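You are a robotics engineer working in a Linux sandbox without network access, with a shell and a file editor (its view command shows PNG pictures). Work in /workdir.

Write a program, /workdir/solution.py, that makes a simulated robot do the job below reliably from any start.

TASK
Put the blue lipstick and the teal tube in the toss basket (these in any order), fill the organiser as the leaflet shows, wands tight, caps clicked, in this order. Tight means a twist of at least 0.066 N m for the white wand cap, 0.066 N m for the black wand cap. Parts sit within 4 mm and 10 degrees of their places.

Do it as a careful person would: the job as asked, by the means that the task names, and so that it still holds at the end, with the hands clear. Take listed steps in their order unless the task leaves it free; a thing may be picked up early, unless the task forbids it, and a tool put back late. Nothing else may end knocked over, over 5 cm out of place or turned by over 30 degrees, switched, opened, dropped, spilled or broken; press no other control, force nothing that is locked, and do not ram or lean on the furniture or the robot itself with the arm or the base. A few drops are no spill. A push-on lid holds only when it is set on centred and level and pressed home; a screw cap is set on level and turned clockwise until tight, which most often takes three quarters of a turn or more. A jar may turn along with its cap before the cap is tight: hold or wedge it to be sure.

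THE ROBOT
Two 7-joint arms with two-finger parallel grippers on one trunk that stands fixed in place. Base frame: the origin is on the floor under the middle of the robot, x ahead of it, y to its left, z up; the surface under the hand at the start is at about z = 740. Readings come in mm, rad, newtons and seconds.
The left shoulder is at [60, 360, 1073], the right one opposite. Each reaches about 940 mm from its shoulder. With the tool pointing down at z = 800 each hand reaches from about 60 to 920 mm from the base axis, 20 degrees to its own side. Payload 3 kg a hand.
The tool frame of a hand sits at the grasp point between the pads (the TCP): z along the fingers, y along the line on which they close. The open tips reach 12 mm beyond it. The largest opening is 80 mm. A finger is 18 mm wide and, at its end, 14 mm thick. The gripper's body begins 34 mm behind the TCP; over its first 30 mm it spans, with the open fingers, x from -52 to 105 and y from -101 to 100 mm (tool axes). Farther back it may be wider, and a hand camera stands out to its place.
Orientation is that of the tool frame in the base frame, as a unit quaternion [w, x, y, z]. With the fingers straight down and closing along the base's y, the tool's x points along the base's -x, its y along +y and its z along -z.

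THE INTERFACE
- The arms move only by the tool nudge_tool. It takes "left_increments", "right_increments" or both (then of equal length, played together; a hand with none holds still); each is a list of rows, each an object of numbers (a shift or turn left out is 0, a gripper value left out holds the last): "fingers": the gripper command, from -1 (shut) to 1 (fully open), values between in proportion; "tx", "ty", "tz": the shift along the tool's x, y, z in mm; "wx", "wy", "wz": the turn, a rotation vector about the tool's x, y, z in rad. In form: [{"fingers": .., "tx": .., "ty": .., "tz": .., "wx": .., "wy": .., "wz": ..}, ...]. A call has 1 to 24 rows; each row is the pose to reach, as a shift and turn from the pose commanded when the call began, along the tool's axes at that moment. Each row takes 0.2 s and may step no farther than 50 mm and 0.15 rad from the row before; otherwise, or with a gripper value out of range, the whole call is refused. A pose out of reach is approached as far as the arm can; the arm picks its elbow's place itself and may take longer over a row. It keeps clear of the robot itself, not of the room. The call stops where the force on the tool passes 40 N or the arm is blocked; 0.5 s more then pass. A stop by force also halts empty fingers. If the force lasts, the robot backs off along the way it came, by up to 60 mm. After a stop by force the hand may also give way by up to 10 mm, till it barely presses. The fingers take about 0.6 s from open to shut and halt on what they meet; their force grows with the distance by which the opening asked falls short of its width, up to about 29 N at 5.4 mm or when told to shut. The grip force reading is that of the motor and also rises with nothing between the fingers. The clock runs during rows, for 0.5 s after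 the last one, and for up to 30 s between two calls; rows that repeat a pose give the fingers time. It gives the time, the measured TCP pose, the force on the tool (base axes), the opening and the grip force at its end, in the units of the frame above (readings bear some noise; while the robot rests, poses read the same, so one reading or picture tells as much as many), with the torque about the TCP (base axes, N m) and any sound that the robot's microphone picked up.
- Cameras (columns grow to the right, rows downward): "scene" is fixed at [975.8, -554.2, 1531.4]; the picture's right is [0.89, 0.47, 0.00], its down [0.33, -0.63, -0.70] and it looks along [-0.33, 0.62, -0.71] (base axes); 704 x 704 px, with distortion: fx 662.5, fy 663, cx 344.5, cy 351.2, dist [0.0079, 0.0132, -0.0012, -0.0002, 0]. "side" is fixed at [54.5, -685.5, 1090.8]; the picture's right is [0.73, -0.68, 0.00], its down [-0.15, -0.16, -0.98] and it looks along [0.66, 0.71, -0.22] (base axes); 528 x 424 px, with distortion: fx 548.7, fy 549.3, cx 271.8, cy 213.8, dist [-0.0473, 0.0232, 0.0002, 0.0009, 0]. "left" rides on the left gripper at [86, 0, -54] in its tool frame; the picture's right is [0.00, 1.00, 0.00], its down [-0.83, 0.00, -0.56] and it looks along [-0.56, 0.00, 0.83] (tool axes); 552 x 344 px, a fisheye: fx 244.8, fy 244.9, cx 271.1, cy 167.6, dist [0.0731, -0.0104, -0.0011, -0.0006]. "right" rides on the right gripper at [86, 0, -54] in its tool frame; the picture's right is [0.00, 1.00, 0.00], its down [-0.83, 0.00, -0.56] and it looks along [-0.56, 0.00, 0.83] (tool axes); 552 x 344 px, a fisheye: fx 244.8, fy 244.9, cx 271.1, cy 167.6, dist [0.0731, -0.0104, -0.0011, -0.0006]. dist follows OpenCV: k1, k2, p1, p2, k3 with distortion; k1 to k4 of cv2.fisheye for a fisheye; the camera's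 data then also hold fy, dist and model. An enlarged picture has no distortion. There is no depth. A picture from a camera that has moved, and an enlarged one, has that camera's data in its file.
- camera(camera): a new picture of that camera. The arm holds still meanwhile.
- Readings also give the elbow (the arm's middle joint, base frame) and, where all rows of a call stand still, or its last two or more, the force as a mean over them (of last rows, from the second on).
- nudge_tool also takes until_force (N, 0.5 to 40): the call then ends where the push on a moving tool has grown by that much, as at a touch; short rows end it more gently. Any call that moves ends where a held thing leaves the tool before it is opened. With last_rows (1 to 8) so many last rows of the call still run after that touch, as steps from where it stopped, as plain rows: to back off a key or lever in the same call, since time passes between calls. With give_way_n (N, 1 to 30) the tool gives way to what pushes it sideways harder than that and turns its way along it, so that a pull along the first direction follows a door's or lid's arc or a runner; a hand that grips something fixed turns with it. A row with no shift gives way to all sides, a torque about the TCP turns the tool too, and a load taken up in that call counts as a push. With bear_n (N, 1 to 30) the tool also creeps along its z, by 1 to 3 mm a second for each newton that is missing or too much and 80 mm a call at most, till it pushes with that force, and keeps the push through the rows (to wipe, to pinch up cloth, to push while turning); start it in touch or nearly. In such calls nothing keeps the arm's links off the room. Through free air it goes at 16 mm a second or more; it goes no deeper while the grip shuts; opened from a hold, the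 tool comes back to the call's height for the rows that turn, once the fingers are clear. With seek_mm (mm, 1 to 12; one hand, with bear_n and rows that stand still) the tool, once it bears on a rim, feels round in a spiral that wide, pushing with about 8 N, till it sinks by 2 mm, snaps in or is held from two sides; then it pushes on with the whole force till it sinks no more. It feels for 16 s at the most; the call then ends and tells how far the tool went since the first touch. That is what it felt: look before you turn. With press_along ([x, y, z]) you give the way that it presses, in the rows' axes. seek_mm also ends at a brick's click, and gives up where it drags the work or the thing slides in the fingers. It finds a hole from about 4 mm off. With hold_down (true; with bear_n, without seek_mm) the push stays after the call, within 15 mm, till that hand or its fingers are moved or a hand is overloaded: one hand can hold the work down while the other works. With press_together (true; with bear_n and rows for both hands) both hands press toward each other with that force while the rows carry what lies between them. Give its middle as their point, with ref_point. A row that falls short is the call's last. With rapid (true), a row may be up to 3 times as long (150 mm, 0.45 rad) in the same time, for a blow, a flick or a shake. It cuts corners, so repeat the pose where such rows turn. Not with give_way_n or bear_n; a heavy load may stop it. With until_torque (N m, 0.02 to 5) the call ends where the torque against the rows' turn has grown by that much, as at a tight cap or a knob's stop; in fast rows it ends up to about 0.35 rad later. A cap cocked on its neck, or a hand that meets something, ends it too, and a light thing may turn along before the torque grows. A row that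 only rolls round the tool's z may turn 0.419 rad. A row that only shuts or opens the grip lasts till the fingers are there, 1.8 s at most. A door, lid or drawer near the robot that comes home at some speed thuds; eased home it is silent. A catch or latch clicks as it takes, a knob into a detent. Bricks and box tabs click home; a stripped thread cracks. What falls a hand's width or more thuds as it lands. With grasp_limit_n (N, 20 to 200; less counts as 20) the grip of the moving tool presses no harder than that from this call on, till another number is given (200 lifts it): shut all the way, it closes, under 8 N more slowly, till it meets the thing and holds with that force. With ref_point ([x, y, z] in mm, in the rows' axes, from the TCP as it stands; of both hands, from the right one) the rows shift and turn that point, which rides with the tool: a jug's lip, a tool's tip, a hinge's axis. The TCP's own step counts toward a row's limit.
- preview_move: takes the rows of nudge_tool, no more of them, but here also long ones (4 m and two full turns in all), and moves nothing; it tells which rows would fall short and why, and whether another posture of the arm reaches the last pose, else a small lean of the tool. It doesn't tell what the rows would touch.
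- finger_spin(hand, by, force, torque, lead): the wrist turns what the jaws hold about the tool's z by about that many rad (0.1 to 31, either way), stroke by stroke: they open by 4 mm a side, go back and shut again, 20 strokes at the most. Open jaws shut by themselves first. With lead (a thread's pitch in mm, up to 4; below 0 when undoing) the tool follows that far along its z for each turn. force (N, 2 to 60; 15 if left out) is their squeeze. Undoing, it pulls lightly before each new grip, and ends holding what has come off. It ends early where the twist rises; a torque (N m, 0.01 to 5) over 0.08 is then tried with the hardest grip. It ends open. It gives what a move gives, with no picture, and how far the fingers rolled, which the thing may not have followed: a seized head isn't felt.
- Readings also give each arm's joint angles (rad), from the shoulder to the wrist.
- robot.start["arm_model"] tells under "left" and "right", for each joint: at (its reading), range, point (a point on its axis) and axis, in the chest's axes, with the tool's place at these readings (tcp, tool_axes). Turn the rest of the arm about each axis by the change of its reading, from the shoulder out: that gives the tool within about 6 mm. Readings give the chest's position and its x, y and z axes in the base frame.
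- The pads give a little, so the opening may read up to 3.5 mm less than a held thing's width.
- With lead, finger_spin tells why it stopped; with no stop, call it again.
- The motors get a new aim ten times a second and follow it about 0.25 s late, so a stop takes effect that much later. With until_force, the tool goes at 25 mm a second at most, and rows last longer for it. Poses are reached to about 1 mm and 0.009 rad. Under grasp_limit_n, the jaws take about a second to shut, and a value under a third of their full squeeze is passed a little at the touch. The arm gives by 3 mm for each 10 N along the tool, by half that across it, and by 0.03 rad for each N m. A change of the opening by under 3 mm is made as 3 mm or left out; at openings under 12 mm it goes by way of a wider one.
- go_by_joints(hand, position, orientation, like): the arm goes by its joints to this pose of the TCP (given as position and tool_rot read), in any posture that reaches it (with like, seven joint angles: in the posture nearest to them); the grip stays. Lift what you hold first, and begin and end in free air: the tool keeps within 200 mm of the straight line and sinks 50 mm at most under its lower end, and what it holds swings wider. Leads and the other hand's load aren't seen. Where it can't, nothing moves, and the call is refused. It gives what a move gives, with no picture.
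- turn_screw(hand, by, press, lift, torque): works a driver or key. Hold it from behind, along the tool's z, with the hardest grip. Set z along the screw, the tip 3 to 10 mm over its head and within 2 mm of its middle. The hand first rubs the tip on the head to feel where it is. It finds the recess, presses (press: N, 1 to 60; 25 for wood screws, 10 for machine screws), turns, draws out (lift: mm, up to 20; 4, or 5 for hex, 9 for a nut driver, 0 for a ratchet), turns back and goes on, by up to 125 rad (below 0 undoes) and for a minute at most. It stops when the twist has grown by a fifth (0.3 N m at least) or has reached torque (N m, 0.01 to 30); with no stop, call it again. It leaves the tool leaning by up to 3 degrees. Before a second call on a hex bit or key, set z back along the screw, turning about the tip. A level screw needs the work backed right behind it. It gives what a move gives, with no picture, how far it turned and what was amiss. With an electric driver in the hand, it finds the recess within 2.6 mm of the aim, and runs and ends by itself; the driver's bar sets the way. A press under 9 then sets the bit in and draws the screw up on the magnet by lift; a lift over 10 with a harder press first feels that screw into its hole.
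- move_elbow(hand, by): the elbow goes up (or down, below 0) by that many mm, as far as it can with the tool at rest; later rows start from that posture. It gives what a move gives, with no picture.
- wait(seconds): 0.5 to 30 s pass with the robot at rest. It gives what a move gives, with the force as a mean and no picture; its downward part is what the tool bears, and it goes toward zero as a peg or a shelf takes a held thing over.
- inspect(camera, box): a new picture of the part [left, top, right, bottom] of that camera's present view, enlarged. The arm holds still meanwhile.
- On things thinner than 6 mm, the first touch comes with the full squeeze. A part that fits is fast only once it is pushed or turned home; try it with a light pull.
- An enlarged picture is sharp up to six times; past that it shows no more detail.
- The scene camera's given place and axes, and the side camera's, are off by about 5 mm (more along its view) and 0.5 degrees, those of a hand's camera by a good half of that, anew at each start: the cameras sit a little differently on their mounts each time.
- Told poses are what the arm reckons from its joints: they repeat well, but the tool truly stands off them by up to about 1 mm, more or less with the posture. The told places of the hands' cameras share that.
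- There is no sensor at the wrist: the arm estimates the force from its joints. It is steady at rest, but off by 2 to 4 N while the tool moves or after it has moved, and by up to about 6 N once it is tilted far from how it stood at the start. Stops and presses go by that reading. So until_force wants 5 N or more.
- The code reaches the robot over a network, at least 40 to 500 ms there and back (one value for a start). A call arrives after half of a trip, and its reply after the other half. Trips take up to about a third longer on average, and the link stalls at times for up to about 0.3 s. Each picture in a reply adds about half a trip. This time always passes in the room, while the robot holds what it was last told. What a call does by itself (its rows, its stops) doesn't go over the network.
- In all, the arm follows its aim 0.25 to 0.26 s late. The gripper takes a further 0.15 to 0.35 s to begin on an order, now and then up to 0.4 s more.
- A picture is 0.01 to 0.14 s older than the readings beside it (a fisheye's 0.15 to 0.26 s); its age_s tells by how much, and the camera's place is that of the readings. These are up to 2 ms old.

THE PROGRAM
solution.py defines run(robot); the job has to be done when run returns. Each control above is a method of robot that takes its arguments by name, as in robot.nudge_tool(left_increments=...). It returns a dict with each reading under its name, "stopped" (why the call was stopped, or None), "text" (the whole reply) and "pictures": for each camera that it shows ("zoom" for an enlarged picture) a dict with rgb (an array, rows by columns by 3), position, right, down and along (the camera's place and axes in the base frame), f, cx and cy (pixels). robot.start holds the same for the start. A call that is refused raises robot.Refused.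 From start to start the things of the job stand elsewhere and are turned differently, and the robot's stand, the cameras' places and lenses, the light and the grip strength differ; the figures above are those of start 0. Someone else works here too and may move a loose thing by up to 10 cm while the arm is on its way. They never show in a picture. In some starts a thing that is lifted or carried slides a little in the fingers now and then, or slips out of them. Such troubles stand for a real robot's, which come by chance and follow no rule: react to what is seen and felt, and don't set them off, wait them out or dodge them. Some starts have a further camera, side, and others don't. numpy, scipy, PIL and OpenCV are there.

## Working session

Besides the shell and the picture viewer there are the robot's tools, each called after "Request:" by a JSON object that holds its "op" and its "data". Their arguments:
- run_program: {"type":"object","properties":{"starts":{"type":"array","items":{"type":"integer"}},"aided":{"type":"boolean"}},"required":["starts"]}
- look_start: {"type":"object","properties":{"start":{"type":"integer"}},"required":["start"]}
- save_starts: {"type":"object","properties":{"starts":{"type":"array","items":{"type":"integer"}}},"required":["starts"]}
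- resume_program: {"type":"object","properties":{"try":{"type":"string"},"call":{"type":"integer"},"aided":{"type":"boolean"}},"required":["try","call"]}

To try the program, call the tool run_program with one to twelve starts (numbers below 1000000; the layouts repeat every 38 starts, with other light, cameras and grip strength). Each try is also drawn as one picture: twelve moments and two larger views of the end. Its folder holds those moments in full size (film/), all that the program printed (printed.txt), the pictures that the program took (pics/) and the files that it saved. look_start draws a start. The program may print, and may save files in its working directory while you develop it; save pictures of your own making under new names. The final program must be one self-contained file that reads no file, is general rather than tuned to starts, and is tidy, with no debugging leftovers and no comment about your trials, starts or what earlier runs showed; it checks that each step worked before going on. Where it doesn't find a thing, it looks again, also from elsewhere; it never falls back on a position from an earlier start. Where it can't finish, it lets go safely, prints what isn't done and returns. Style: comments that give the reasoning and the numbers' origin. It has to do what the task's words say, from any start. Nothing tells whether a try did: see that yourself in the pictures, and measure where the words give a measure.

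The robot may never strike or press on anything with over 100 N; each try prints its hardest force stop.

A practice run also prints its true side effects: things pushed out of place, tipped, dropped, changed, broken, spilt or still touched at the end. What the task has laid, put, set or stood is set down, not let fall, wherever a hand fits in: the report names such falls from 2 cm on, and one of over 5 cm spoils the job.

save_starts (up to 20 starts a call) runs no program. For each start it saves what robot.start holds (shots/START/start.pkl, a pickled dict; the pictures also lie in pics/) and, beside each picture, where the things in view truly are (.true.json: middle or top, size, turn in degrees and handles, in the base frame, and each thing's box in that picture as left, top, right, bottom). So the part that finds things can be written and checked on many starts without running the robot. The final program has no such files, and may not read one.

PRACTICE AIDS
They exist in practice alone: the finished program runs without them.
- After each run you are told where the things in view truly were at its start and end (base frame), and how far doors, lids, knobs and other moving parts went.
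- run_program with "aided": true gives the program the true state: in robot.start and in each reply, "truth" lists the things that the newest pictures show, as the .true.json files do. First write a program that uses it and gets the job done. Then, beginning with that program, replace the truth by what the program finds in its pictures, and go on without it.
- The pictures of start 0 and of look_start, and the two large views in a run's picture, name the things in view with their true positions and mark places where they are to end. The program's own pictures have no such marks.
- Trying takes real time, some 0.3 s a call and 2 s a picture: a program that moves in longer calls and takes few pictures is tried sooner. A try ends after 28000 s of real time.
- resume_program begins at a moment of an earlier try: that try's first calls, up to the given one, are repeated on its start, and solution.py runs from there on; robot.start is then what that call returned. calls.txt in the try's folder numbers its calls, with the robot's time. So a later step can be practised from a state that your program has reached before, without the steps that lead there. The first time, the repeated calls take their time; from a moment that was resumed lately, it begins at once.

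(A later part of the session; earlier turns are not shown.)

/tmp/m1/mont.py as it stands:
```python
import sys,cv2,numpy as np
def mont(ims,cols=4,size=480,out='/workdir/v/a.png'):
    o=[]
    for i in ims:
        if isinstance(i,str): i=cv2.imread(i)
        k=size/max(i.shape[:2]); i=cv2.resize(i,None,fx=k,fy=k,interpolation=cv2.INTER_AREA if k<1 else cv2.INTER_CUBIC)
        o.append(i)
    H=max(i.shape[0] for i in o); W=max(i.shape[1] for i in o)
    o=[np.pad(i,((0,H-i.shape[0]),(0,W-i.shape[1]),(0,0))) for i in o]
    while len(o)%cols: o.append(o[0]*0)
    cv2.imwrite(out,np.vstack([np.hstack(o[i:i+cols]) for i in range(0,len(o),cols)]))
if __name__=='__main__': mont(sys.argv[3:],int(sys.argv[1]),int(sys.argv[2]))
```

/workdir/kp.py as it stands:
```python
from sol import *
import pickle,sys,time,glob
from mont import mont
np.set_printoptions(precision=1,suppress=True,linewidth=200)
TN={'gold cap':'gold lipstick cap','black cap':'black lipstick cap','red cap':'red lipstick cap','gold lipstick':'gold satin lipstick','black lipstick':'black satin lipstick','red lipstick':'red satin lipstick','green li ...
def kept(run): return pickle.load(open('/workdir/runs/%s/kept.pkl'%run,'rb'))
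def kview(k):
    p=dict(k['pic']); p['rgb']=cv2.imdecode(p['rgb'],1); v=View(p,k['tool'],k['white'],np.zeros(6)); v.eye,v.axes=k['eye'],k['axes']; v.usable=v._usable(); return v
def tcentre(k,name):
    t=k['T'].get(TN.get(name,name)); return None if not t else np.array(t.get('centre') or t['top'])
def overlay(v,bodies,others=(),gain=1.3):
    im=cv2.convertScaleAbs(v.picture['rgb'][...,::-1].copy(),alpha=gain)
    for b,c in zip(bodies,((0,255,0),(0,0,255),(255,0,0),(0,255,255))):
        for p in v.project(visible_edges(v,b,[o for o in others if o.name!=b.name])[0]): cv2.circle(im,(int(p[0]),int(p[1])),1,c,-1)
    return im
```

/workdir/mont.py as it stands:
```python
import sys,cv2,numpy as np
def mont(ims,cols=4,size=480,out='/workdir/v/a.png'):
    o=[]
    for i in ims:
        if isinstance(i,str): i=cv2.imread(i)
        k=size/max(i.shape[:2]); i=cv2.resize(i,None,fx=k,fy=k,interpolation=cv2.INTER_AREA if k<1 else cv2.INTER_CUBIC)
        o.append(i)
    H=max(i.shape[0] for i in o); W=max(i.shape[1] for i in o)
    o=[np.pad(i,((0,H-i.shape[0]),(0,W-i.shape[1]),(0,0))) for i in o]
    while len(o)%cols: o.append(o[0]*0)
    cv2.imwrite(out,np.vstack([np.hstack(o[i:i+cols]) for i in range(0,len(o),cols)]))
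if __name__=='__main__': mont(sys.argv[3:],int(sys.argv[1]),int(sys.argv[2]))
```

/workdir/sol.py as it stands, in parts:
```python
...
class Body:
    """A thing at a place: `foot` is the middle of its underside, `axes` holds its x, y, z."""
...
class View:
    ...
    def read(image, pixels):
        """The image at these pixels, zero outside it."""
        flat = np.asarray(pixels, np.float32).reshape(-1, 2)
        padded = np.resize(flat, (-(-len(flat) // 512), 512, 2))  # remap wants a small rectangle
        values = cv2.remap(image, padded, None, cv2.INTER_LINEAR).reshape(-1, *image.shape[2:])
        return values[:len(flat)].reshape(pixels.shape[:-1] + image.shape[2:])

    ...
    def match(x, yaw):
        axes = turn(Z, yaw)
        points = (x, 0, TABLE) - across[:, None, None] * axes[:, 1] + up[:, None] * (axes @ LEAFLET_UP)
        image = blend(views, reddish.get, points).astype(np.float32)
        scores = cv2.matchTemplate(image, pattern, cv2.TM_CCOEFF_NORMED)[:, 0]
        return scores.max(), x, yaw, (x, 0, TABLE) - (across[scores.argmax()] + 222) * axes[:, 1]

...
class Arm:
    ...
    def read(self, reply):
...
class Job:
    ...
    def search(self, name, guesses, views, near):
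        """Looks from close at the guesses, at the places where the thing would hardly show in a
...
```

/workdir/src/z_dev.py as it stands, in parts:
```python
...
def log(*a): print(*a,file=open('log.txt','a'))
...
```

```bash
cd /workdir; cat o1.txt | cut -c1-330; cd runs; tail -5 026_start1/printed.txt; tail -3 026_start1/calls.txt | cut -c1-200; grep -E 'TROUBLE|DROP|search|anyhow|found|Trace' 026_start1/log.txt | cut -c1-220; tail -3 026_start1/log.txt | cut -c1-200
```

```text
   NOGRIP orange lip cream [760. 127. 750.] yaw 157 lean 90 [(3, 'organiser'), (20, 'pink lip cream'), (30, 'green lipstick')] sheet 110
7 15/15 1123 calls 268s {'organiser': 45} ['slip teal tube', 'DROP teal tube 17', 'slip blue lipstick', 'LOADHIT teal tube', 'slip orange lip cream'] extra ['teal tube', 'gold cap', 'blue lipstick', 'pink lip cream', 'orange lip cream', 'brown lip cream', 'red lipstick', 'purple lip cream'] ['teal tube>lie l12:8.7', 'teal tube>l
   NOGRIP teal tube [ 623. -283.  752.] yaw 51 lean 98 [(32, 'basket'), (90, 'red lipstick'), (94, 'purple lip cream')] sheet 170
5 15/15 1182 calls 185s {'organiser': 45} ['moved pink lip cream', 'moved orange lip cream', 'slip orange lip cream'] extra ['teal tube', 'pink lip cream', 'orange lip cream', 'red lipstick', 'gold cap'] ['pink lip cream>None r-10:5.6', 'orange lip cream>lie r0:13.1', 'orange lip cream>None r-39:5.0', 'orange lip cream>lie l0:11
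9 7/15 819 calls 135s  ['moved pink lip cream', 'slip black wand cap', 'LOADHIT stand'] extra ['pink lip cream', 'purple lip cream'] ['pink lip cream>None r0:5.4', 'purple lip cream>None r-10:4.2', 'black wand cap>lie r0:12.6', 'black wand cap>stand r-39:5.3', 'black wand cap>stand r-47:7.3'] ['Looking again: the black wand cap 
10 15/15 849 calls 122s  ['slip blue lipstick'] extra ['teal tube', 'blue lipstick'] ['blue lipstick>lie r0:12.3', 'blue lipstick>basket r-47:4.8'] []
11 15/15 717 calls 66s  [] extra ['blue lipstick'] [] []
12 15/15 1051 calls 100s  ['slip blue lipstick', 'slip gold cap'] extra ['blue lipstick', 'gold cap'] ['blue lipstick>basket l-47:5.1', 'gold cap>None l-50:7.8', 'gold cap>lie l-30:14.3'] []
13 15/15 703 calls 59s  ['HIT teal tube #7 box 6', 'HIT teal tube #8 box 6'] extra [] [] []
14 15/15 780 calls 53s  [] extra [] [] []
15 15/15 1069 calls 80s  ['slip teal tube', 'DROP teal tube 17', 'moved gold cap', 'slip black cap', 'HIT black cap #5 box 3', 'HIT black cap #6 box 3'] extra ['teal tube', 'black cap'] ['teal tube>lie l0:7.0', 'black cap>lie r0:16.6', 'black cap>None r-50:8.3'] []
16 13/15 1102 calls 80s {'organiser': 45} ['moved purple lip cream', 'slip red lipstick', 'slip black cap', 'LOADHIT black lipstick', 'HIT pink lip cream #34 box 10', 'HIT purple lip cream #34 box 10', 'HIT orange lip cream #34 box 10', 'HIT brown lip cream #34 box 10', 'HIT white wand cap #34 box 10', 'HIT gold lipstick #34 box
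17 15/15 1189 calls 160s  ['slip orange lip cream', 'slip black lipstick', 'moved gold cap'] extra ['orange lip cream', 'black lipstick'] ['orange lip cream>lie l0:13.0', 'orange lip cream>None r-39:4.8', 'black lipstick>lie l0:13.9', 'black lipstick>organiser l-47:7.4'] []
18 15/15 1132 calls 1275s  ['slip blue lipstick', 'moved blue lipstick', 'slip brown lip cream'] extra ['blue lipstick', 'brown lip cream'] ['blue lipstick>basket r-47:5.0', 'blue lipstick>basket r-47:5.1', 'blue lipstick>lie r0:11.9', 'blue lipstick>basket r-47:4.8', 'brown lip cream>lie l0:12.2', 'brown lip cream>None r-39:4.9
19 15/15 1190 calls 163s  ['slip black lipstick', 'HIT black lipstick #17 box 0', 'HIT black lipstick #18 box 0', 'slip red lipstick', 'moved gold cap'] extra ['black lipstick', 'red lipstick'] ['black lipstick>organiser r-47:8.3', 'black lipstick>organiser r47:4.7', 'red lipstick>lie l0:12.6', 'red lipstick>None l-47:7.1'] []
   NOGRIP black cap [815.  41. 750.] yaw -87 lean 90 [(4, 'organiser'), (27, 'gold lipstick'), (39, 'gold cap')] sheet 15
21 15/15 1275 calls 133s  ['moved brown lip cream', 'slip brown lip cream', 'slip gold cap'] extra ['brown lip cream', 'gold cap'] ['brown lip cream>None r-50:8.4', 'brown lip cream>None l-39:5.0', 'gold cap>lie l0:14.6', 'gold cap>None l-50:8.2'] []
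22 15/15 1055 calls 320s  ['slip orange lip cream', 'slip blue lipstick'] extra ['orange lip cream', 'brown lip cream', 'gold cap', 'teal tube', 'blue lipstick'] ['blue lipstick>None l-47:6.8', 'orange lip cream>lie r0:12.9', 'orange lip cream>None l-39:4.9'] []
23 15/15 1432 calls 192s  ['slip pink lip cream', 'slip gold lipstick', 'HIT organiser #0 box 5', 'HIT organiser #2 box 4', 'HIT pink lip cream #5 box 0', 'HIT pink lip cream #6 box 0', 'moved green lipstick', 'slip red cap'] extra ['blue lipstick', 'pink lip cream', 'gold lipstick', 'red cap'] ['pink lip cream>lie r-10:17.3', '
24 15/15 704 calls 75s  [] extra [] [] []
Looking again: the purple lip cream slipped out of the fingers.
Looking again: the purple lip cream slipped out of the fingers.
Looking again: the purple lip cream slipped out of the fingers.
Looking again: the purple lip cream is not found.
Looking again: the purple lip cream is not found.
716 1714.0 s nudge_tool
717 1715.4 s wait
718 1715.7 s camera
  found [855.9  64.  740. ] missing [] []
  TROUBLE #83 the teal tube slipped out of the fingers
  search teal tube 1 {'name': 'teal tube', 'centre': [373.0, -6.0, 781.0], 'size': [27.0, 19.0, 82.0], 'yaw': -95.0, 'tilt': 0, 'foot_top_z': [740.0, 822.0]}
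    #149 anyhow teal tube [373.7  -7.  790. ] 1 q 0.64 lean 0 [374.1  -6.8 781. ] err [ 1.1 -0.8 -0. ] dyaw 88 ttilt 0
  searched teal tube None err [ 1.1 -0.8 -0. ] dyaw 88 ttilt 0
  found [855.9  64.  740. ] missing [] []
  DROP #276 purple lip cream row 10 of 14 from foot [ 579.7 -196.5  759.6] to hand [763.9, 80.3, 922.0]
  TROUBLE #277 the purple lip cream slipped out of the fingers
  search purple lip cream 0 {'name': 'purple lip cream', 'centre': [799.0, 173.0, 749.0], 'size': [19.0, 19.0, 66.0], 'yaw': 171.0, 'tilt': 90, 'foot_top_z': [740.0, 759.0]}
    #335 anyhow purple lip cream [764.8  79.2 782. ] 1 q 0.35 lean 150 [773.9  84.7 790.5] err [-25.1 -88.3  41.5] dyaw -2 ttilt 90
    #350 anyhow purple lip cream [ 579.6 -196.2  772. ] 1 q 0.19 lean 90 [ 620.  -207.9  779.7] err [-179.  -380.9   30.7] dyaw 5 ttilt 90
    #365 anyhow purple lip cream [790. 164. 750.] 0 q 0.55 lean 90 [798.4 171.8 749.7] err [-0.6 -1.2  0.7] dyaw 1 ttilt 90
    #378 anyhow purple lip cream [810. 200. 750.] 0 q 0.70 lean 90 [798.5 172.3 748.7] err [-0.5 -0.7 -0.3] dyaw 0 ttilt 90
  searched purple lip cream None err [-0.5 -0.7 -0.3] dyaw 0 ttilt 90
  found [855.9  64.  740. ] missing [] [('purple lip cream', None, 'lean 90', 'err [-0.5 -0.7 -0.3] dyaw 0 ttilt 90')]
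  TROUBLE #413 the purple lip cream slipped out of the fingers
  search purple lip cream 0 {'name': 'purple lip cream', 'centre': [346.0, -41.0, 749.0], 'size': [19.0, 19.0, 66.0], 'yaw': 105.0, 'tilt': 90, 'foot_top_z': [740.0, 759.0]}
    #476 anyhow purple lip cream [764.8  79.2 782. ] 1 q 0.33 lean 156 [763.4  85.5 768.8] err [417.4 126.5  19.8] dyaw -8 ttilt 90
    #492 anyhow purple lip cream [354.3 -29.2 749.7] 1 q 0.60 lean 90 [346.7 -40.6 749.7] err [0.7 0.4 0.7] dyaw 0 ttilt 90
  searched purple lip cream None err [0.7 0.4 0.7] dyaw 0 ttilt 90
  found [855.9  64.  740. ] missing [] [('purple lip cream', None, 'lean 90', 'err [0.7 0.4 0.7] dyaw 0 ttilt 90')]
  DROP #508 purple lip cream row 5 of 24 from foot [378.8 -32.5 769.8] to hand [340.4, -15.3, 902.7]
  TROUBLE #509 the purple lip cream slipped out of the fingers
  search purple lip cream 0 {'name': 'purple lip cream', 'centre': [133.0, -107.0, 55.0], 'size': [19.0, 19.0, 66.0], 'yaw': -76.0, 'tilt': 90, 'foot_top_z': [46.0, 65.0]}
    #572 anyhow purple lip cream [764.8  79.2 782. ] 1 q 0.33 lean 94 [780.5  81.3 773.2] err [647.5 188.3 718.2] dyaw -3 ttilt 90
    #588 anyhow purple lip cream [347.7 -40.6 749.7] 1 q 0.17 lean 90 [310.9 -45.3 749.7] err [177.9  61.7 694.7] dyaw 33 ttilt 90
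  searched purple lip cream None NOT FOUND
  found [855.9  64.  740. ] missing ['purple lip cream'] []
  TROUBLE #588 the purple lip cream is not found
  search purple lip cream 0 {'name': 'purple lip cream', 'centre': [133.0, -107.0, 55.0], 'size': [19.0, 19.0, 66.0], 'yaw': -76.0, 'tilt': 90, 'foot_top_z': [46.0, 65.0]}
    #651 anyhow purple lip cream [764.8  79.2 782. ] 1 q 0.31 lean 142 [761.   92.1 799.7] err [628.  199.1 744.7] dyaw 40 ttilt 90
    #667 anyhow purple lip cream [347.7 -40.6 749.7] 1 q 0.17 lean 90 [312.6 -48.2 749.7] err [179.6  58.8 694.7] dyaw 17 ttilt 90
  searched purple lip cream None NOT FOUND
  found [855.9  64.  740. ] missing ['purple lip cream'] []
  TROUBLE #667 the purple lip cream is not found
      #710 r 19 rows   [700.8, -31.0, 998.1] y-0 F [-1.1, -1.4, 0.0] M -0.17 gap 80.0 J -1.9 2.0 0.9 0.1 e1226 
      #713 r 19 rows   [329.7, -499.7, 1028.7] y-0 F [-1.0, -0.9, 0.0] M 0.09 gap 80.0 J -1.1 0.6 0.5 -0.9 e1319 
      #714 r 16 rows   [470.2, -30.1, 1002.3] y0 F [-0.6, -1.5, -0.6] M -0.08 gap 80.0 J -1.0 1.5 1.0 0.0 e1269 
```

```bash
cd /workdir/runs; ls -la 026_start1 | head -20; ls 026_start1/pics | wc -l; ls 026_start12/pics | wc -l; free -m; nproc; cat /sys/fs/cgroup/memory.max /sys/fs/cgroup/memory.peak /sys/fs/cgroup/memory.events 2>/dev/null; dmesg 2>/dev/null | tail -5; cat 026_start1/printed.txt; df -h /workdir | tail -1; du -sh /workdir/runs
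```

```text
total 1428
drwxr-xr-x   4 agent agent    4096 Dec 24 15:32 .
drwxr-xr-x 103 agent agent    4096 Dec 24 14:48 ..
-rw-r--r--   1 agent agent   14901 Jan  1  1970 calls.txt
drwxr-xr-x   2 agent agent    4096 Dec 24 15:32 film
-rw-r--r--   1 agent agent 1238263 Jan  1  1970 film.png
-rw-r--r--   1 agent agent   51656 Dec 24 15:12 log.txt
drwxr-xr-x   2 agent agent   12288 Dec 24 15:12 pics
-rw-r--r--   1 agent agent     349 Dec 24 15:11 printed.txt
-rw-r--r--   1 agent agent  118350 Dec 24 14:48 solution.py
344
848
               total        used        free      shared  buff/cache   available
Mem:            3984         355        3577          13         287        3629
Swap:              0           0           0
2
Looking again: the teal tube slipped out of the fingers.
Looking again: the purple lip cream slipped out of the fingers.
Looking again: the purple lip cream slipped out of the fingers.
Looking again: the purple lip cream slipped out of the fingers.
Looking again: the purple lip cream is not found.
Looking again: the purple lip cream is not found.
/dev/vda        252G  5.9G   76G   8% /
4.1G	/workdir/runs
```

```bash
cd /workdir/runs; for r in 026_start2 026_start12 026_start14; do echo "#### $r"; grep -E 'TROUBLE|DROP|search |searched|anyhow|Trace|!!' $r/log.txt | sed -e "s/'size.*'yaw'/yaw/" -e "s/, 'foot_top.*//" -e "s/{'name.*'centre'//" | cut -c1-150 | awk '!s[substr($0,12)]++' | head -62; done
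```

```text
#### 026_start2
  DROP #126 blue lipstick row 12 of 18 from foot [800.  270.9 760.2] to hand [645.9, -181.0, 921.4]
  TROUBLE #127 the blue lipstick slipped out of the fingers
  search blue lipstick 0 : [699.0, -135.0, 750.0], yaw: 14.0, 'tilt': 90
    #196 anyhow blue lipstick [800.4 271.1 756.3] 1 q 0.07 lean 90 [752.1 257.7 749.7] err [ 53.1 392.7  -0.3] dyaw -0 ttilt 90
    #214 anyhow blue lipstick [ 690. -136.  750.] 0 q 0.77 lean 90 [ 697.7 -135.3  750.6] err [-1.3 -0.3  0.6] dyaw -0 ttilt 90
  searched blue lipstick None err [-1.3 -0.3  0.6] dyaw -0 ttilt 90
  DROP #226 blue lipstick row 14 of 21 from foot [ 689.5 -106.2  770.7] to hand [384.0, -19.6, 858.6]
  TROUBLE #227 the blue lipstick slipped out of the fingers
  search blue lipstick 0 : [440.0, -16.0, 750.0], yaw: -84.0, 'tilt': 90
    #295 anyhow blue lipstick [ 694.4 -121.7  750.6] 1 q 0.16 lean 75 [706.3 -73.5 747.2] err [266.3 -57.5  -2.8] dyaw -0 ttilt 90
    #308 anyhow blue lipstick [442.  -8. 750.] 0 q 0.76 lean 90 [439.2 -15.  749.7] err [-0.8  1.  -0.3] dyaw 0 ttilt 90
  searched blue lipstick None err [-0.8  1.  -0.3] dyaw 0 ttilt 90
  TROUBLE #347 the pink lip cream slipped out of the fingers
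  search pink lip cream 1 : [734.0, 155.0, 773.0], yaw: -146.0, 'tilt': 0
    #405 anyhow pink lip cream [733.8 155.9 772. ] 1 q 0.71 lean 0 [734.9 156.6 773. ] err [ 0.9  1.6 -0. ] dyaw 2 ttilt 0
  searched pink lip cream None err [ 0.9  1.6 -0. ] dyaw 2 ttilt 0
  DROP #430 pink lip cream row 1 of 2 from foot [606.2  -3.5 765.5] to hand [606.4, -3.2, 816.5]
  TROUBLE #431 the pink lip cream slipped out of the fingers
  search pink lip cream 1 : [606.0, -6.0, 783.0], yaw: -124.0, 'tilt': 0
    #491 anyhow pink lip cream [726.4 589.6 772. ] 1 q 0.17 lean 90 [735.8 609.6 749.7] err [129.8 615.6 -33.3] dyaw 22 ttilt 0
    #506 anyhow pink lip cream [606.6  -3.6 782. ] 1 q 0.77 lean 0 [604.9  -5.  783. ] err [-1.1  1.  -0. ] dyaw -2 ttilt 0
  searched pink lip cream organiser err [-1.1  1.  -0. ] dyaw -2 ttilt 0
  DROP #559 purple lip cream row 1 of 3 from foot [540.5  41.8 779.9] to hand [538.9, 40.5, 830.3]
  TROUBLE #560 the purple lip cream slipped out of the fingers
  search purple lip cream 0 : [539.0, 39.0, 783.0], yaw: -124.0, 'tilt': 0
    #631 anyhow purple lip cream [540.1  41.3 782. ] 1 q 0.75 lean 0 [540.2  40.6 783. ] err [ 1.2  1.6 -0. ] dyaw -2 ttilt 0
  searched purple lip cream organiser err [ 1.2  1.6 -0. ] dyaw -2 ttilt 0
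  TROUBLE #672 the left arm fell short of a pose
  DROP #687 white wand cap row 1 of 2 from foot [607.2  -4.4 825.5] to hand [607.0, -4.0, 904.9]
  TROUBLE #688 the white wand cap slipped out of the fingers
  search white wand cap 0 : [605.0, -6.0, 808.0], yaw: -32.0, 'tilt': 0
    #745 anyhow white wand cap [766.5  18.  758. ] 1 q 0.14 lean 90 [739.2  -9.1 749.7] err [134.2  -3.1 -58.3] dyaw 21 ttilt 0
    #763 anyhow white wand cap [607.   -4.3 771.7] 1 q 0.68 lean 0 [603.8  -5.4 808.7] err [-1.2  0.6  0.7] dyaw -1 ttilt 0
  searched white wand cap pink lip cream err [-1.2  0.6  0.7] dyaw -1 ttilt 0
  DROP #1024 black lipstick row 5 of 8 from foot [631.9 130.8 865.1] to hand [599.1, 57.2, 832.6]
   !! #1025 moved orange lip cream [572.  17. 799.] -> [568.  12. 800.] tilt 10 yaw 56.0
  TROUBLE #1025 the black lipstick slipped out of the fingers
  search black lipstick 0 : [589.0, 41.0, 788.0], yaw: 70.0, 'tilt': 48
    #1084 anyhow black lipstick [599.2  57.3 766.3] 1 q 0.87 lean 49 [589.6  41.9 787.8] err [ 0.6  0.9 -0.2] dyaw -0 ttilt 48
  searched black lipstick None err [ 0.6  0.9 -0.2] dyaw -0 ttilt 48
  TROUBLE #1087 no hand can get at the black lipstick
    #1145 anyhow black lipstick [599.2  57.3 766.3] 1 q 0.87 lean 49 [589.6  41.8 787.8] err [ 0.6  0.8 -0.2] dyaw -0 ttilt 48
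  searched black lipstick None err [ 0.6  0.8 -0.2] dyaw -0 ttilt 48
  TROUBLE #1148 no hand can get at the black lipstick
    #1208 anyhow black lipstick [599.2  57.3 766.3] 1 q 0.86 lean 49 [589.7  41.4 788.3] err [0.7 0.4 0.3] dyaw -0 ttilt 48
  searched black lipstick None err [0.7 0.4 0.3] dyaw -0 ttilt 48
  TROUBLE #1211 no hand can get at the black lipstick
    #1269 anyhow black lipstick [599.2  57.3 766.3] 1 q 0.88 lean 49 [589.6  41.9 788.1] err [0.6 0.9 0.1] dyaw -0 ttilt 48
  searched black lipstick None err [0.6 0.9 0.1] dyaw -0 ttilt 48
  TROUBLE #1272 no hand can get at the black lipstick
    #1332 anyhow black lipstick [599.2  57.3 766.3] 1 q 0.86 lean 49 [589.7  41.7 787.8] err [ 0.7  0.7 -0.2] dyaw -0 ttilt 48
  searched black lipstick None err [ 0.7  0.7 -0.2] dyaw -0 ttilt 48
  TROUBLE #1335 no hand can get at the black lipstick
    #1394 anyhow black lipstick [599.2  57.3 766.3] 1 q 0.85 lean 49 [589.6  41.8 787.9] err [ 0.6  0.8 -0.1] dyaw 0 ttilt 48
  searched black lipstick None err [ 0.6  0.8 -0.1] dyaw 0 ttilt 48
  TROUBLE #1397 no hand can get at the black lipstick
    #1455 anyhow black lipstick [599.2  57.3 766.3] 1 q 0.87 lean 49 [589.7  41.7 788. ] err [ 0.7  0.7 -0. ] dyaw -0 ttilt 48
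  searched black lipstick None err [ 0.7  0.7 -0. ] dyaw -0 ttilt 48
  TROUBLE #1458 no hand can get at the black lipstick
#### 026_start12
  DROP #82 teal tube row 10 of 18 from foot [627.5 352.4 760. ] to hand [641.4, -78.6, 927.6]
  TROUBLE #83 the teal tube slipped out of the fingers
  search teal tube 0 : [693.0, 93.0, 746.0], yaw: 117.0, 'tilt': 98
    #150 anyhow teal tube [627.3 351.5 790. ] 1 q 0.10 lean 98 [656.2 322.  776.6] err [-36.8 229.   30.6] dyaw -19 ttilt 98
    #164 anyhow teal tube [686.  92. 750.] 0 q 0.59 lean 98 [693.3  93.6 746.6] err [0.3 0.6 0.6] dyaw -90 ttilt 98
    #178 anyhow teal tube [726. 100. 750.] 0 q 0.63 lean 98 [693.3  93.3 746.6] err [0.3 0.3 0.6] dyaw 90 ttilt 98
  searched teal tube None err [0.3 0.3 0.6] dyaw 90 ttilt 98
  DROP #190 brown lip cream row 16 of 23 from foot [631.3  86.8 759.8] to hand [369.9, -80.2, 922.5]
  TROUBLE #191 the brown lip cream slipped out of the fingers
    #259 anyhow teal tube [701.3  97.3 745.4] 1 q 0.57 lean 98 [693.4  93.6 746.6] err [0.4 0.6 0.6] dyaw -90 ttilt 98
    #272 anyhow teal tube [686.  92. 760.] 0 q 0.55 lean 98 [693.5  93.6 746.6] err [0.5 0.6 0.6] dyaw -90 ttilt 98
    #285 anyhow teal tube [662.  56. 810.] 0 q 0.16 lean 51 [676.   89.4 785. ] err [-17.   -3.6  39. ] dyaw 86 ttilt 98
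    #297 anyhow teal tube [698. 132. 780.] 0 q 0.27 lean 111 [700.4 113.4 770.4] err [ 7.4 20.4 24.4] dyaw -67 ttilt 98
    #311 anyhow teal tube [726. 100. 750.] 0 q 0.61 lean 98 [693.   93.3 746.6] err [-0.   0.3  0.6] dyaw -90 ttilt 98
  searched teal tube None err [-0.   0.3  0.6] dyaw -90 ttilt 98
  search brown lip cream 1 : [454.0, -57.0, 749.0], yaw: -176.0, 'tilt': 90
    #326 anyhow brown lip cream [456.  -59.9 771.2] 1 q 0.51 lean 90 [453.3 -57.5 749.7] err [-0.7 -0.5  0.7] dyaw 1 ttilt 90
    #340 anyhow brown lip cream [521.4 243.4 781.2] 1 q 0.40 lean 30 [515.3 228.3 797.2] err [ 61.3 285.3  48.2] dyaw -41 ttilt 90
    #353 anyhow brown lip cream [631.3  86.8 771.2] 1 q 0.13 lean 90 [686.8  89.7 779.7] err [232.8 146.7  30.7] dyaw -8 ttilt 90
    #370 anyhow brown lip cream [410. -64. 750.] 0 q 0.61 lean 91 [453.9 -57.9 749.7] err [-0.1 -0.9  0.7] dyaw 1 ttilt 90
  searched brown lip cream None err [-0.1 -0.9  0.7] dyaw 1 ttilt 90
  TROUBLE #442 no hand can get at the teal tube
    #513 anyhow teal tube [702.8  98.3 745.4] 1 q 0.55 lean 98 [693.6  93.6 746.6] err [0.6 0.6 0.6] dyaw -90 ttilt 98
    #526 anyhow teal tube [694.  92. 750.] 0 q 0.54 lean 98 [693.8  93.6 746.6] err [0.8 0.6 0.6] dyaw -90 ttilt 98
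    #539 anyhow teal tube [670.  60. 810.] 0 q 0.15 lean 98 [689.1  97.8 776.6] err [-3.9  4.8 30.6] dyaw 89 ttilt 98
    #551 anyhow teal tube [698. 132. 780.] 0 q 0.31 lean 140 [696.3 106.  770.4] err [ 3.3 13.  24.4] dyaw -64 ttilt 98
    #564 anyhow teal tube [730.  24. 810.] 0 q 0.24 lean 98 [699.5  42.6 776.6] err [  6.5 -50.4  30.6] dyaw -0 ttilt 98
  searched teal tube None err [0.6 0.6 0.6] dyaw -90 ttilt 98
    #585 anyhow brown lip cream [452.7 -55.6 771.2] 1 q 0.51 lean 90 [453.5 -57.3 749.7] err [-0.5 -0.3  0.7] dyaw 0 ttilt 90
    #599 anyhow brown lip cream [521.4 243.4 781.2] 1 q 0.39 lean 32 [513.1 232.1 800.9] err [ 59.1 289.1  51.9] dyaw -26 ttilt 90
    #617 anyhow brown lip cream [436.2 -59.5 750.1] 1 q 0.53 lean 90 [453.1 -57.4 749.7] err [-0.9 -0.4  0.7] dyaw 0 ttilt 90
    #634 anyhow brown lip cream [450. -64. 750.] 0 q 0.56 lean 90 [453.4 -57.5 749.7] err [-0.6 -0.5  0.7] dyaw 1 ttilt 90
    #651 anyhow brown lip cream [410. -64. 750.] 0 q 0.53 lean 90 [453.6 -57.2 749.7] err [-0.4 -0.2  0.7] dyaw 0 ttilt 90
    #667 anyhow brown lip cream [526. 176. 790.] 0 q 0.39 lean 26 [530.9 184.  781.4] err [ 76.9 241.   32.4] dyaw -3 ttilt 90
    #680 anyhow brown lip cream [514. 120. 770.] 0 q 0.38 lean 28 [496.3 121.  784.7] err [ 42.3 178.   35.7] dyaw 4 ttilt 90
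  searched brown lip cream None err [-0.6 -0.5  0.7] dyaw 1 ttilt 90
  TROUBLE #704 no hand can get at the teal tube
    #774 anyhow teal tube [702.8  98.4 745.4] 1 q 0.61 lean 97 [693.1  93.3 746.9] err [0.1 0.3 0.9] dyaw -90 ttilt 98
  searched teal tube None err [0.1 0.3 0.9] dyaw -90 ttilt 98
    #788 anyhow brown lip cream [451.9 -58.9 771.3] 1 q 0.52 lean 90 [453.3 -56.8 749.7] err [-0.7  0.2  0.7] dyaw -1 ttilt 90
    #802 anyhow brown lip cream [521.4 243.4 781.2] 1 q 0.32 lean 44 [542.3 227.5 796.2] err [ 88.3 284.5  47.2] dyaw -15 ttilt 90
    #820 anyhow brown lip cream [435.7 -58.9 749.7] 1 q 0.54 lean 90 [453.3 -57.6 749.7] err [-0.7 -0.6  0.7] dyaw 0 ttilt 90
    #834 anyhow brown lip cream [486. 136. 810.] 0 q 0.42 lean 85 [504.7 167.3 809.2] err [ 50.7 224.3  60.2] dyaw -31 ttilt 90
    #847 anyhow brown lip cream [558. 188. 810.] 0 q 0.30 lean 36 [549.7 199.2 796.3] err [ 95.7 256.2  47.3] dyaw -44 ttilt 90
    #868 anyhow brown lip cream [458. -52. 760.] 0 q 0.58 lean 90 [453.3 -57.2 749.7] err [-0.7 -0.2  0.7] dyaw 0 ttilt 90
    #882 anyhow brown lip cream [490. 200. 800.] 0 q 0.41 lean 90 [510.7 187.9 808.8] err [ 56.7 244.9  59.8] dyaw -33 ttilt 90
  searched brown lip cream None err [-0.7 -0.2  0.7] dyaw 0 ttilt 90
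  TROUBLE #885 no hand can get at the teal tube
    #956 anyhow teal tube [702.6  98.5 745.7] 1 q 0.53 lean 98 [693.5  93.6 746.6] err [0.5 0.6 0.6] dyaw -90 ttilt 98
    #969 anyhow teal tube [690.  88. 750.] 0 q 0.54 lean 98 [693.1  93.4 746.6] err [0.1 0.4 0.6] dyaw -90 ttilt 98
    #982 anyhow teal tube [702. 128. 780.] 0 q 0.35 lean 130 [698.9 111.1 779.1] err [ 5.9 18.1 33.1] dyaw -69 ttilt 98
    #995 anyhow teal tube [662.  56. 810.] 0 q 0.14 lean 98 [679.6  93.2 776.6] err [-13.4   0.2  30.6] dyaw 89 ttilt 98
    #1008 anyhow teal tube [682. 168. 810.] 0 q 0.22 lean 46 [685.6 117.7 783.2] err [-7.4 24.7 37.2] dyaw -31 ttilt 98
  searched teal tube None err [0.1 0.4 0.6] dyaw -90 ttilt 98
    #1026 anyhow brown lip cream [455.  -58.5 771.2] 1 q 0.50 lean 90 [453.4 -57.  749.7] err [-0.6  0.   0.7] dyaw -0 ttilt 90
    #1041 anyhow brown lip cream [521.4 243.4 781.2] 1 q 0.39 lean 24 [511.7 234.8 789. ] err [ 57.7 291.8  40. ] dyaw -15 ttilt 90
    #1055 anyhow brown lip cream [435.6 -58.5 749.7] 1 q 0.48 lean 90 [452.7 -57.5 749.7] err [-1.3 -0.5  0.7] dyaw 0 ttilt 90
    #1068 anyhow brown lip cream [458. -52. 750.] 0 q 0.55 lean 90 [453.4 -57.4 749.7] err [-0.6 -0.4  0.7] dyaw 0 ttilt 90
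    #1081 anyhow brown lip cream [410. -60. 750.] 0 q 0.51 lean 90 [453.3 -57.4 749.7] err [-0.7 -0.4  0.7] dyaw 0 ttilt 90
    #1095 anyhow brown lip cream [562. 196. 800.] 0 q 0.37 lean 94 [529.  160.9 777.9] err [ 75.  217.9  28.9] dyaw -34 ttilt 90
    #1108 anyhow brown lip cream [482.  96. 810.] 0 q 0.34 lean 90 [512.9 146.  779.7] err [ 58.9 203.   30.7] dyaw -34 ttilt 90
  searched brown lip cream None err [-0.6 -0.4  0.7] dyaw 0 ttilt 90
#### 026_start14
  DROP #113 blue lipstick row 21 of 24 from foot [ 545.  -229.7  803.3] to hand [545.9, -230.0, 786.7]
  TROUBLE #114 the blue lipstick slipped out of the fingers
  search blue lipstick 0 : [546.0, -230.0, 772.0], yaw: 19.0, 'tilt': 0
    #189 anyhow blue lipstick [524.8 188.2 756.3] 1 q 0.10 lean 90 [475.7 191.1 779.7] err [-70.3 421.1   7.7] dyaw -0 ttilt 0
    #204 anyhow blue lipstick [ 542. -224.  770.] 0 q 0.92 lean 0 [ 547.2 -229.7  772.7] err [1.2 0.3 0.7] dyaw 0 ttilt 0
  searched blue lipstick basket err [1.2 0.3 0.7] dyaw 0 ttilt 0
  DROP #316 brown lip cream row 8 of 9 from foot [587.9 -66.3 759.4] to hand [659.3, -5.3, 955.9]
  TROUBLE #317 the brown lip cream slipped out of the fingers
  search brown lip cream 0 : [659.0, -6.0, 799.0], yaw: -89.0, 'tilt': 0
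    #375 anyhow brown lip cream [659.4  -5.7 781.2] 1 q 0.64 lean 0 [660.3  -5.  799. ] err [ 1.3  1.  -0. ] dyaw -1 ttilt 0
  searched brown lip cream organiser err [ 1.3  1.  -0. ] dyaw -1 ttilt 0
  DROP #394 white wand cap row 1 of 2 from foot [658.8 114.5 824.9] to hand [657.0, 114.2, 904.4]
  TROUBLE #395 the white wand cap slipped out of the fingers
  search white wand cap 0 : [658.0, 115.0, 808.0], yaw: -89.0, 'tilt': 0
    #455 anyhow white wand cap [700.5 -95.6 758. ] 1 q 0.18 lean 90 [ 684.1 -115.7  749.7] err [  26.1 -230.7  -58.3] dyaw -4 ttilt 0
  TROUBLE #465 the left arm fell short of a pose
    #478 anyhow white wand cap [659.3 114.3 771.7] 1 q 0.55 lean 0 [657.8 114.  808.7] err [-0.2 -1.   0.7] dyaw 1 ttilt 0
    #494 anyhow white wand cap [654.  44. 810.] 0 q 0.33 lean 142 [612.6  48.3 786.2] err [-45.4 -66.7 -21.8] dyaw -15 ttilt 0
    #508 anyhow white wand cap [430.  84. 810.] 0 q 0.24 lean 160 [430.3  83.8 776.3] err [-227.7  -31.2  -31.7] dyaw 43 ttilt 0
  searched white wand cap pink lip cream err [-0.2 -1.   0.7] dyaw 1 ttilt 0
  DROP #844 black lipstick row 0 of 2 from foot [613.   73.4 774. ] to hand [612.6, 73.9, 830.4]
  TROUBLE #845 the black lipstick slipped out of the fingers
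   !! #847 moved black satin lipstick [615.  75. 785.] -> [612.  74. 784.] tilt 0 yaw -67.0
  search black lipstick 0 : [612.0, 74.0, 784.0], yaw: -67.0, 'tilt': 0
    #902 anyhow black lipstick [613.2  73.6 766.3] 1 q 0.87 lean 0 [612.4  73.2 784. ] err [ 0.4 -0.8  0. ] dyaw -0 ttilt 0
  searched black lipstick organiser err [ 0.4 -0.8  0. ] dyaw -0 ttilt 0
  DROP #929 red lipstick row 0 of 2 from foot [612.9  35.8 779.9] to hand [613.6, 34.4, 831.7]
  TROUBLE #930 the red lipstick slipped out of the fingers
  search red lipstick 0 : [613.0, 34.0, 784.0], yaw: 122.0, 'tilt': 0
    #994 anyhow red lipstick [613.9  34.8 766.3] 1 q 0.88 lean 0 [613.1  33.6 784. ] err [ 0.1 -0.4 -0. ] dyaw 0 ttilt 0
  searched red lipstick organiser err [ 0.1 -0.4 -0. ] dyaw 0 ttilt 0
  DROP #1020 green lipstick row 7 of 8 from foot [613.9  -5.9 763.4] to hand [613.8, -4.9, 811.8]
  TROUBLE #1021 the green lipstick slipped out of the fingers
  search green lipstick 0 : [614.0, -5.0, 788.0], yaw: 31.0, 'tilt': 0
    #1078 anyhow green lipstick [613.8  -6.  788. ] 1 q 0.88 lean 0 [614.7  -4.8 788. ] err [ 0.7  0.2 -0. ] dyaw -0 ttilt 0
  searched green lipstick organiser err [ 0.7  0.2 -0. ] dyaw -0 ttilt 0
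```

```bash
cd /workdir/runs; python - <<'E'
import glob,re
n=0;runs=0
for f in sorted(glob.glob('0[12][0-9]_*/log.txt')):
    if f<'012': continue
    L=open(f).read().split('\n'); runs+=1
    T={int(l.split()[0]):float(l.split()[1]) for l in open(f.replace('log.txt','calls.txt')) if l[0].isdigit()}
    for i,l in enumerate(L):
        if 'TROUBLE' in l and 'slipped' in l and not any('DROP' in x for x in L[max(0,i-4):i]):
            g=max([j for j in range(i) if L[j].startswith('  gripped')],default=0)
            C=[x for x in L[:g] if re.match(r' +#\d+ [lr] ',x)][-1:]+[x for x in L[g:i] if re.match(r' +#\d+ [lr] ',x)]
            num=lambda x:int(re.search(r'#(\d+)',x).group(1)); pos=lambda x:re.search(r'\[(.*?)\]',x).group(1)
            print(f[:-8],l.split('the ')[1][:-21],'calls',len(C)-1,'t %.1f'%(T.get(num(C[-1]),0)-T.get(num(C[0]),0)),'from',pos(C[0]),'at',pos(C[-1]),'slid' if any('~~' in x for x in L[g:i]) else '')
print(runs)
E
grep -h '~~' 02[3-6]*/log.txt | awk '{print $NF, $(NF-2)}' | sort -n | uniq -c | sort -k2,2n | awk '{printf "%s(z%s) ",$2,$3}' | cut -c1-900
```

```text
3s(z860) 3s(z866) 3s(z865) 4s(z865) 4s(z866) 4s(z883) 5s(z864) 7s(z765) 7s(z779) 9s(z825) 10s(z780) 11s(z763) 11s(z777) 11s(z779) 12s(z762) 13s(z776) 14s(z774) 14s(z814) 15s(z768) 15s(z773) 16s(z762) 16s(z768) 18s(z764) 19s(z765) 21s(z763) 23s(z787) Traceback (most recent call last):
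  File "<stdin>", line 6, in <module>
FileNotFoundError: [Errno 2] No such file or directory: '020_start10/calls.txt'
awk: cmd. line:1: (FILENAME=- FNR=29) fatal: attempt to access field -1
```

```bash
cd /workdir; cat > t46.py <<'E'
from kp import *
ims=[]
for a in sys.argv[1:]:
    run,n=a.split(':'); K=[k for k in kept(run) if k['tag']=='anyhow' and k['n']==int(n)]
    for k in K: ims.append(overlay(kview(k),[Body(*k['bodies'][0])])); print(k['pic']['rgb'].shape,kview(k).rgb.shape)
mont(ims,4,420)
E
python t46.py 026_start2:1084 026_start12:513 | tail -1
```

```text
(93134,) (552, 552, 3)
```

View /workdir/v/a.png

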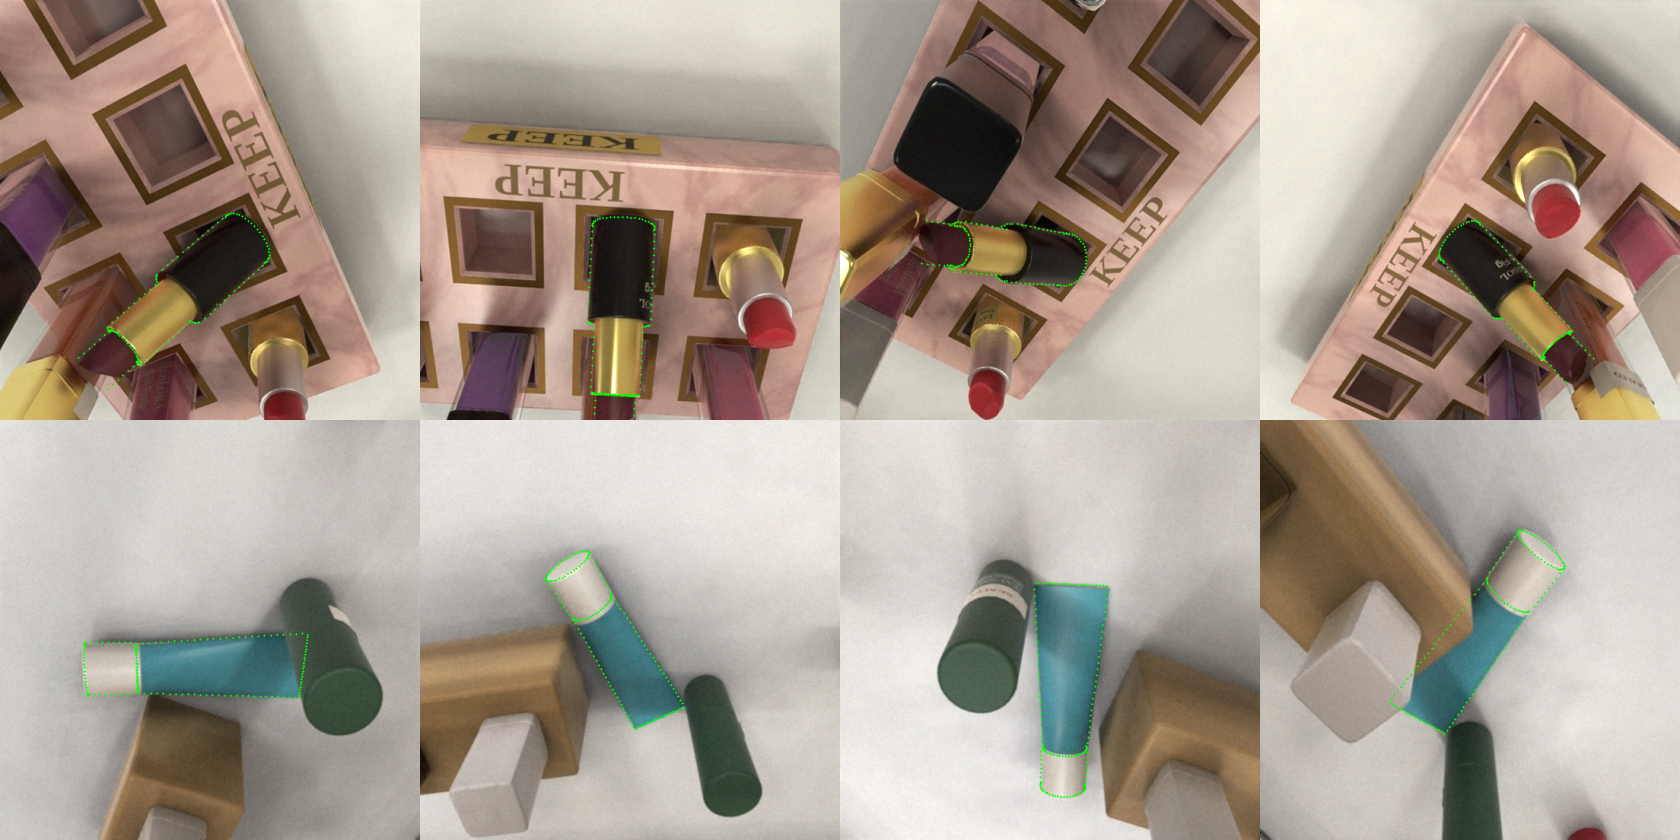

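```bash
cd /workdir/runs; python - <<'E'
import glob,re,os
n=0;runs=0
for f in sorted(glob.glob('0[012][0-9]_*/log.txt')):
    if not os.path.exists(f.replace('log.txt','calls.txt')): continue
    L=open(f).read().split('\n'); runs+=1
    T={int(l.split()[0]):float(l.split()[1]) for l in open(f.replace('log.txt','calls.txt')) if l[0].isdigit()}
    for i,l in enumerate(L):
        if 'TROUBLE' in l and 'slipped' in l and not any('DROP' in x for x in L[max(0,i-4):i]):
            g=max([j for j in range(i) if L[j].startswith('  gripped')],default=0)
            C=[x for x in L[:g] if re.match(r' +#\d+ [lr] ',x)][-1:]+[x for x in L[g:i] if re.match(r' +#\d+ [lr] ',x)]
            num=lambda x:int(re.search(r'#(\d+)',x).group(1)); pos=lambda x:re.search(r'\[(.*?)\]',x).group(1)
            print(f[:-8],l.split('the ')[1][:-21],'calls',len(C)-1,'t %.1f'%(T.get(num(C[-1]),0)-T.get(num(C[0]),0)),'from',pos(C[0]),'at',pos(C[-1]),'slid' if any('~~' in x for x in L[g:i]) else '')
print(runs)
E
```

```text
020_start14 orange lip  calls 85 t 312.7 from 592.8, 258.7, 1005.7 at 750.5, -62.5, 850.6 
023_start23 teal calls 2 t 5.2 from 837.1, 243.1, 798.4 at 735.3, 34.4, 918.2 slid
023_start23 teal calls 2 t 6.9 from 806.5, 51.1, 756.4 at 443.8, -75.7, 889.7 slid
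024_start24 blac calls 2 t 3.1 from 638.3, 374.8, 779.4 at 678.2, -11.0, 905.7 slid
024_start27 brown lip  calls 2 t 3.8 from 511.2, -82.8, 829.9 at 521.3, -76.7, 931.5 slid
025_start49 green lip calls 2 t 4.3 from 686.6, 179.0, 810.4 at 686.4, 179.5, 840.8 slid
026_start1 teal calls 2 t 7.2 from 810.0, 381.0, 797.5 at 368.6, -10.9, 880.7 slid
026_start1 purple lip  calls 2 t 4.4 from 333.2, -28.8, 758.2 at 347.8, -26.4, 901.3 slid
026_start2 pink lip  calls 2 t 5.4 from 766.3, 194.6, 792.6 at 689.9, 100.9, 903.4 slid
87
```

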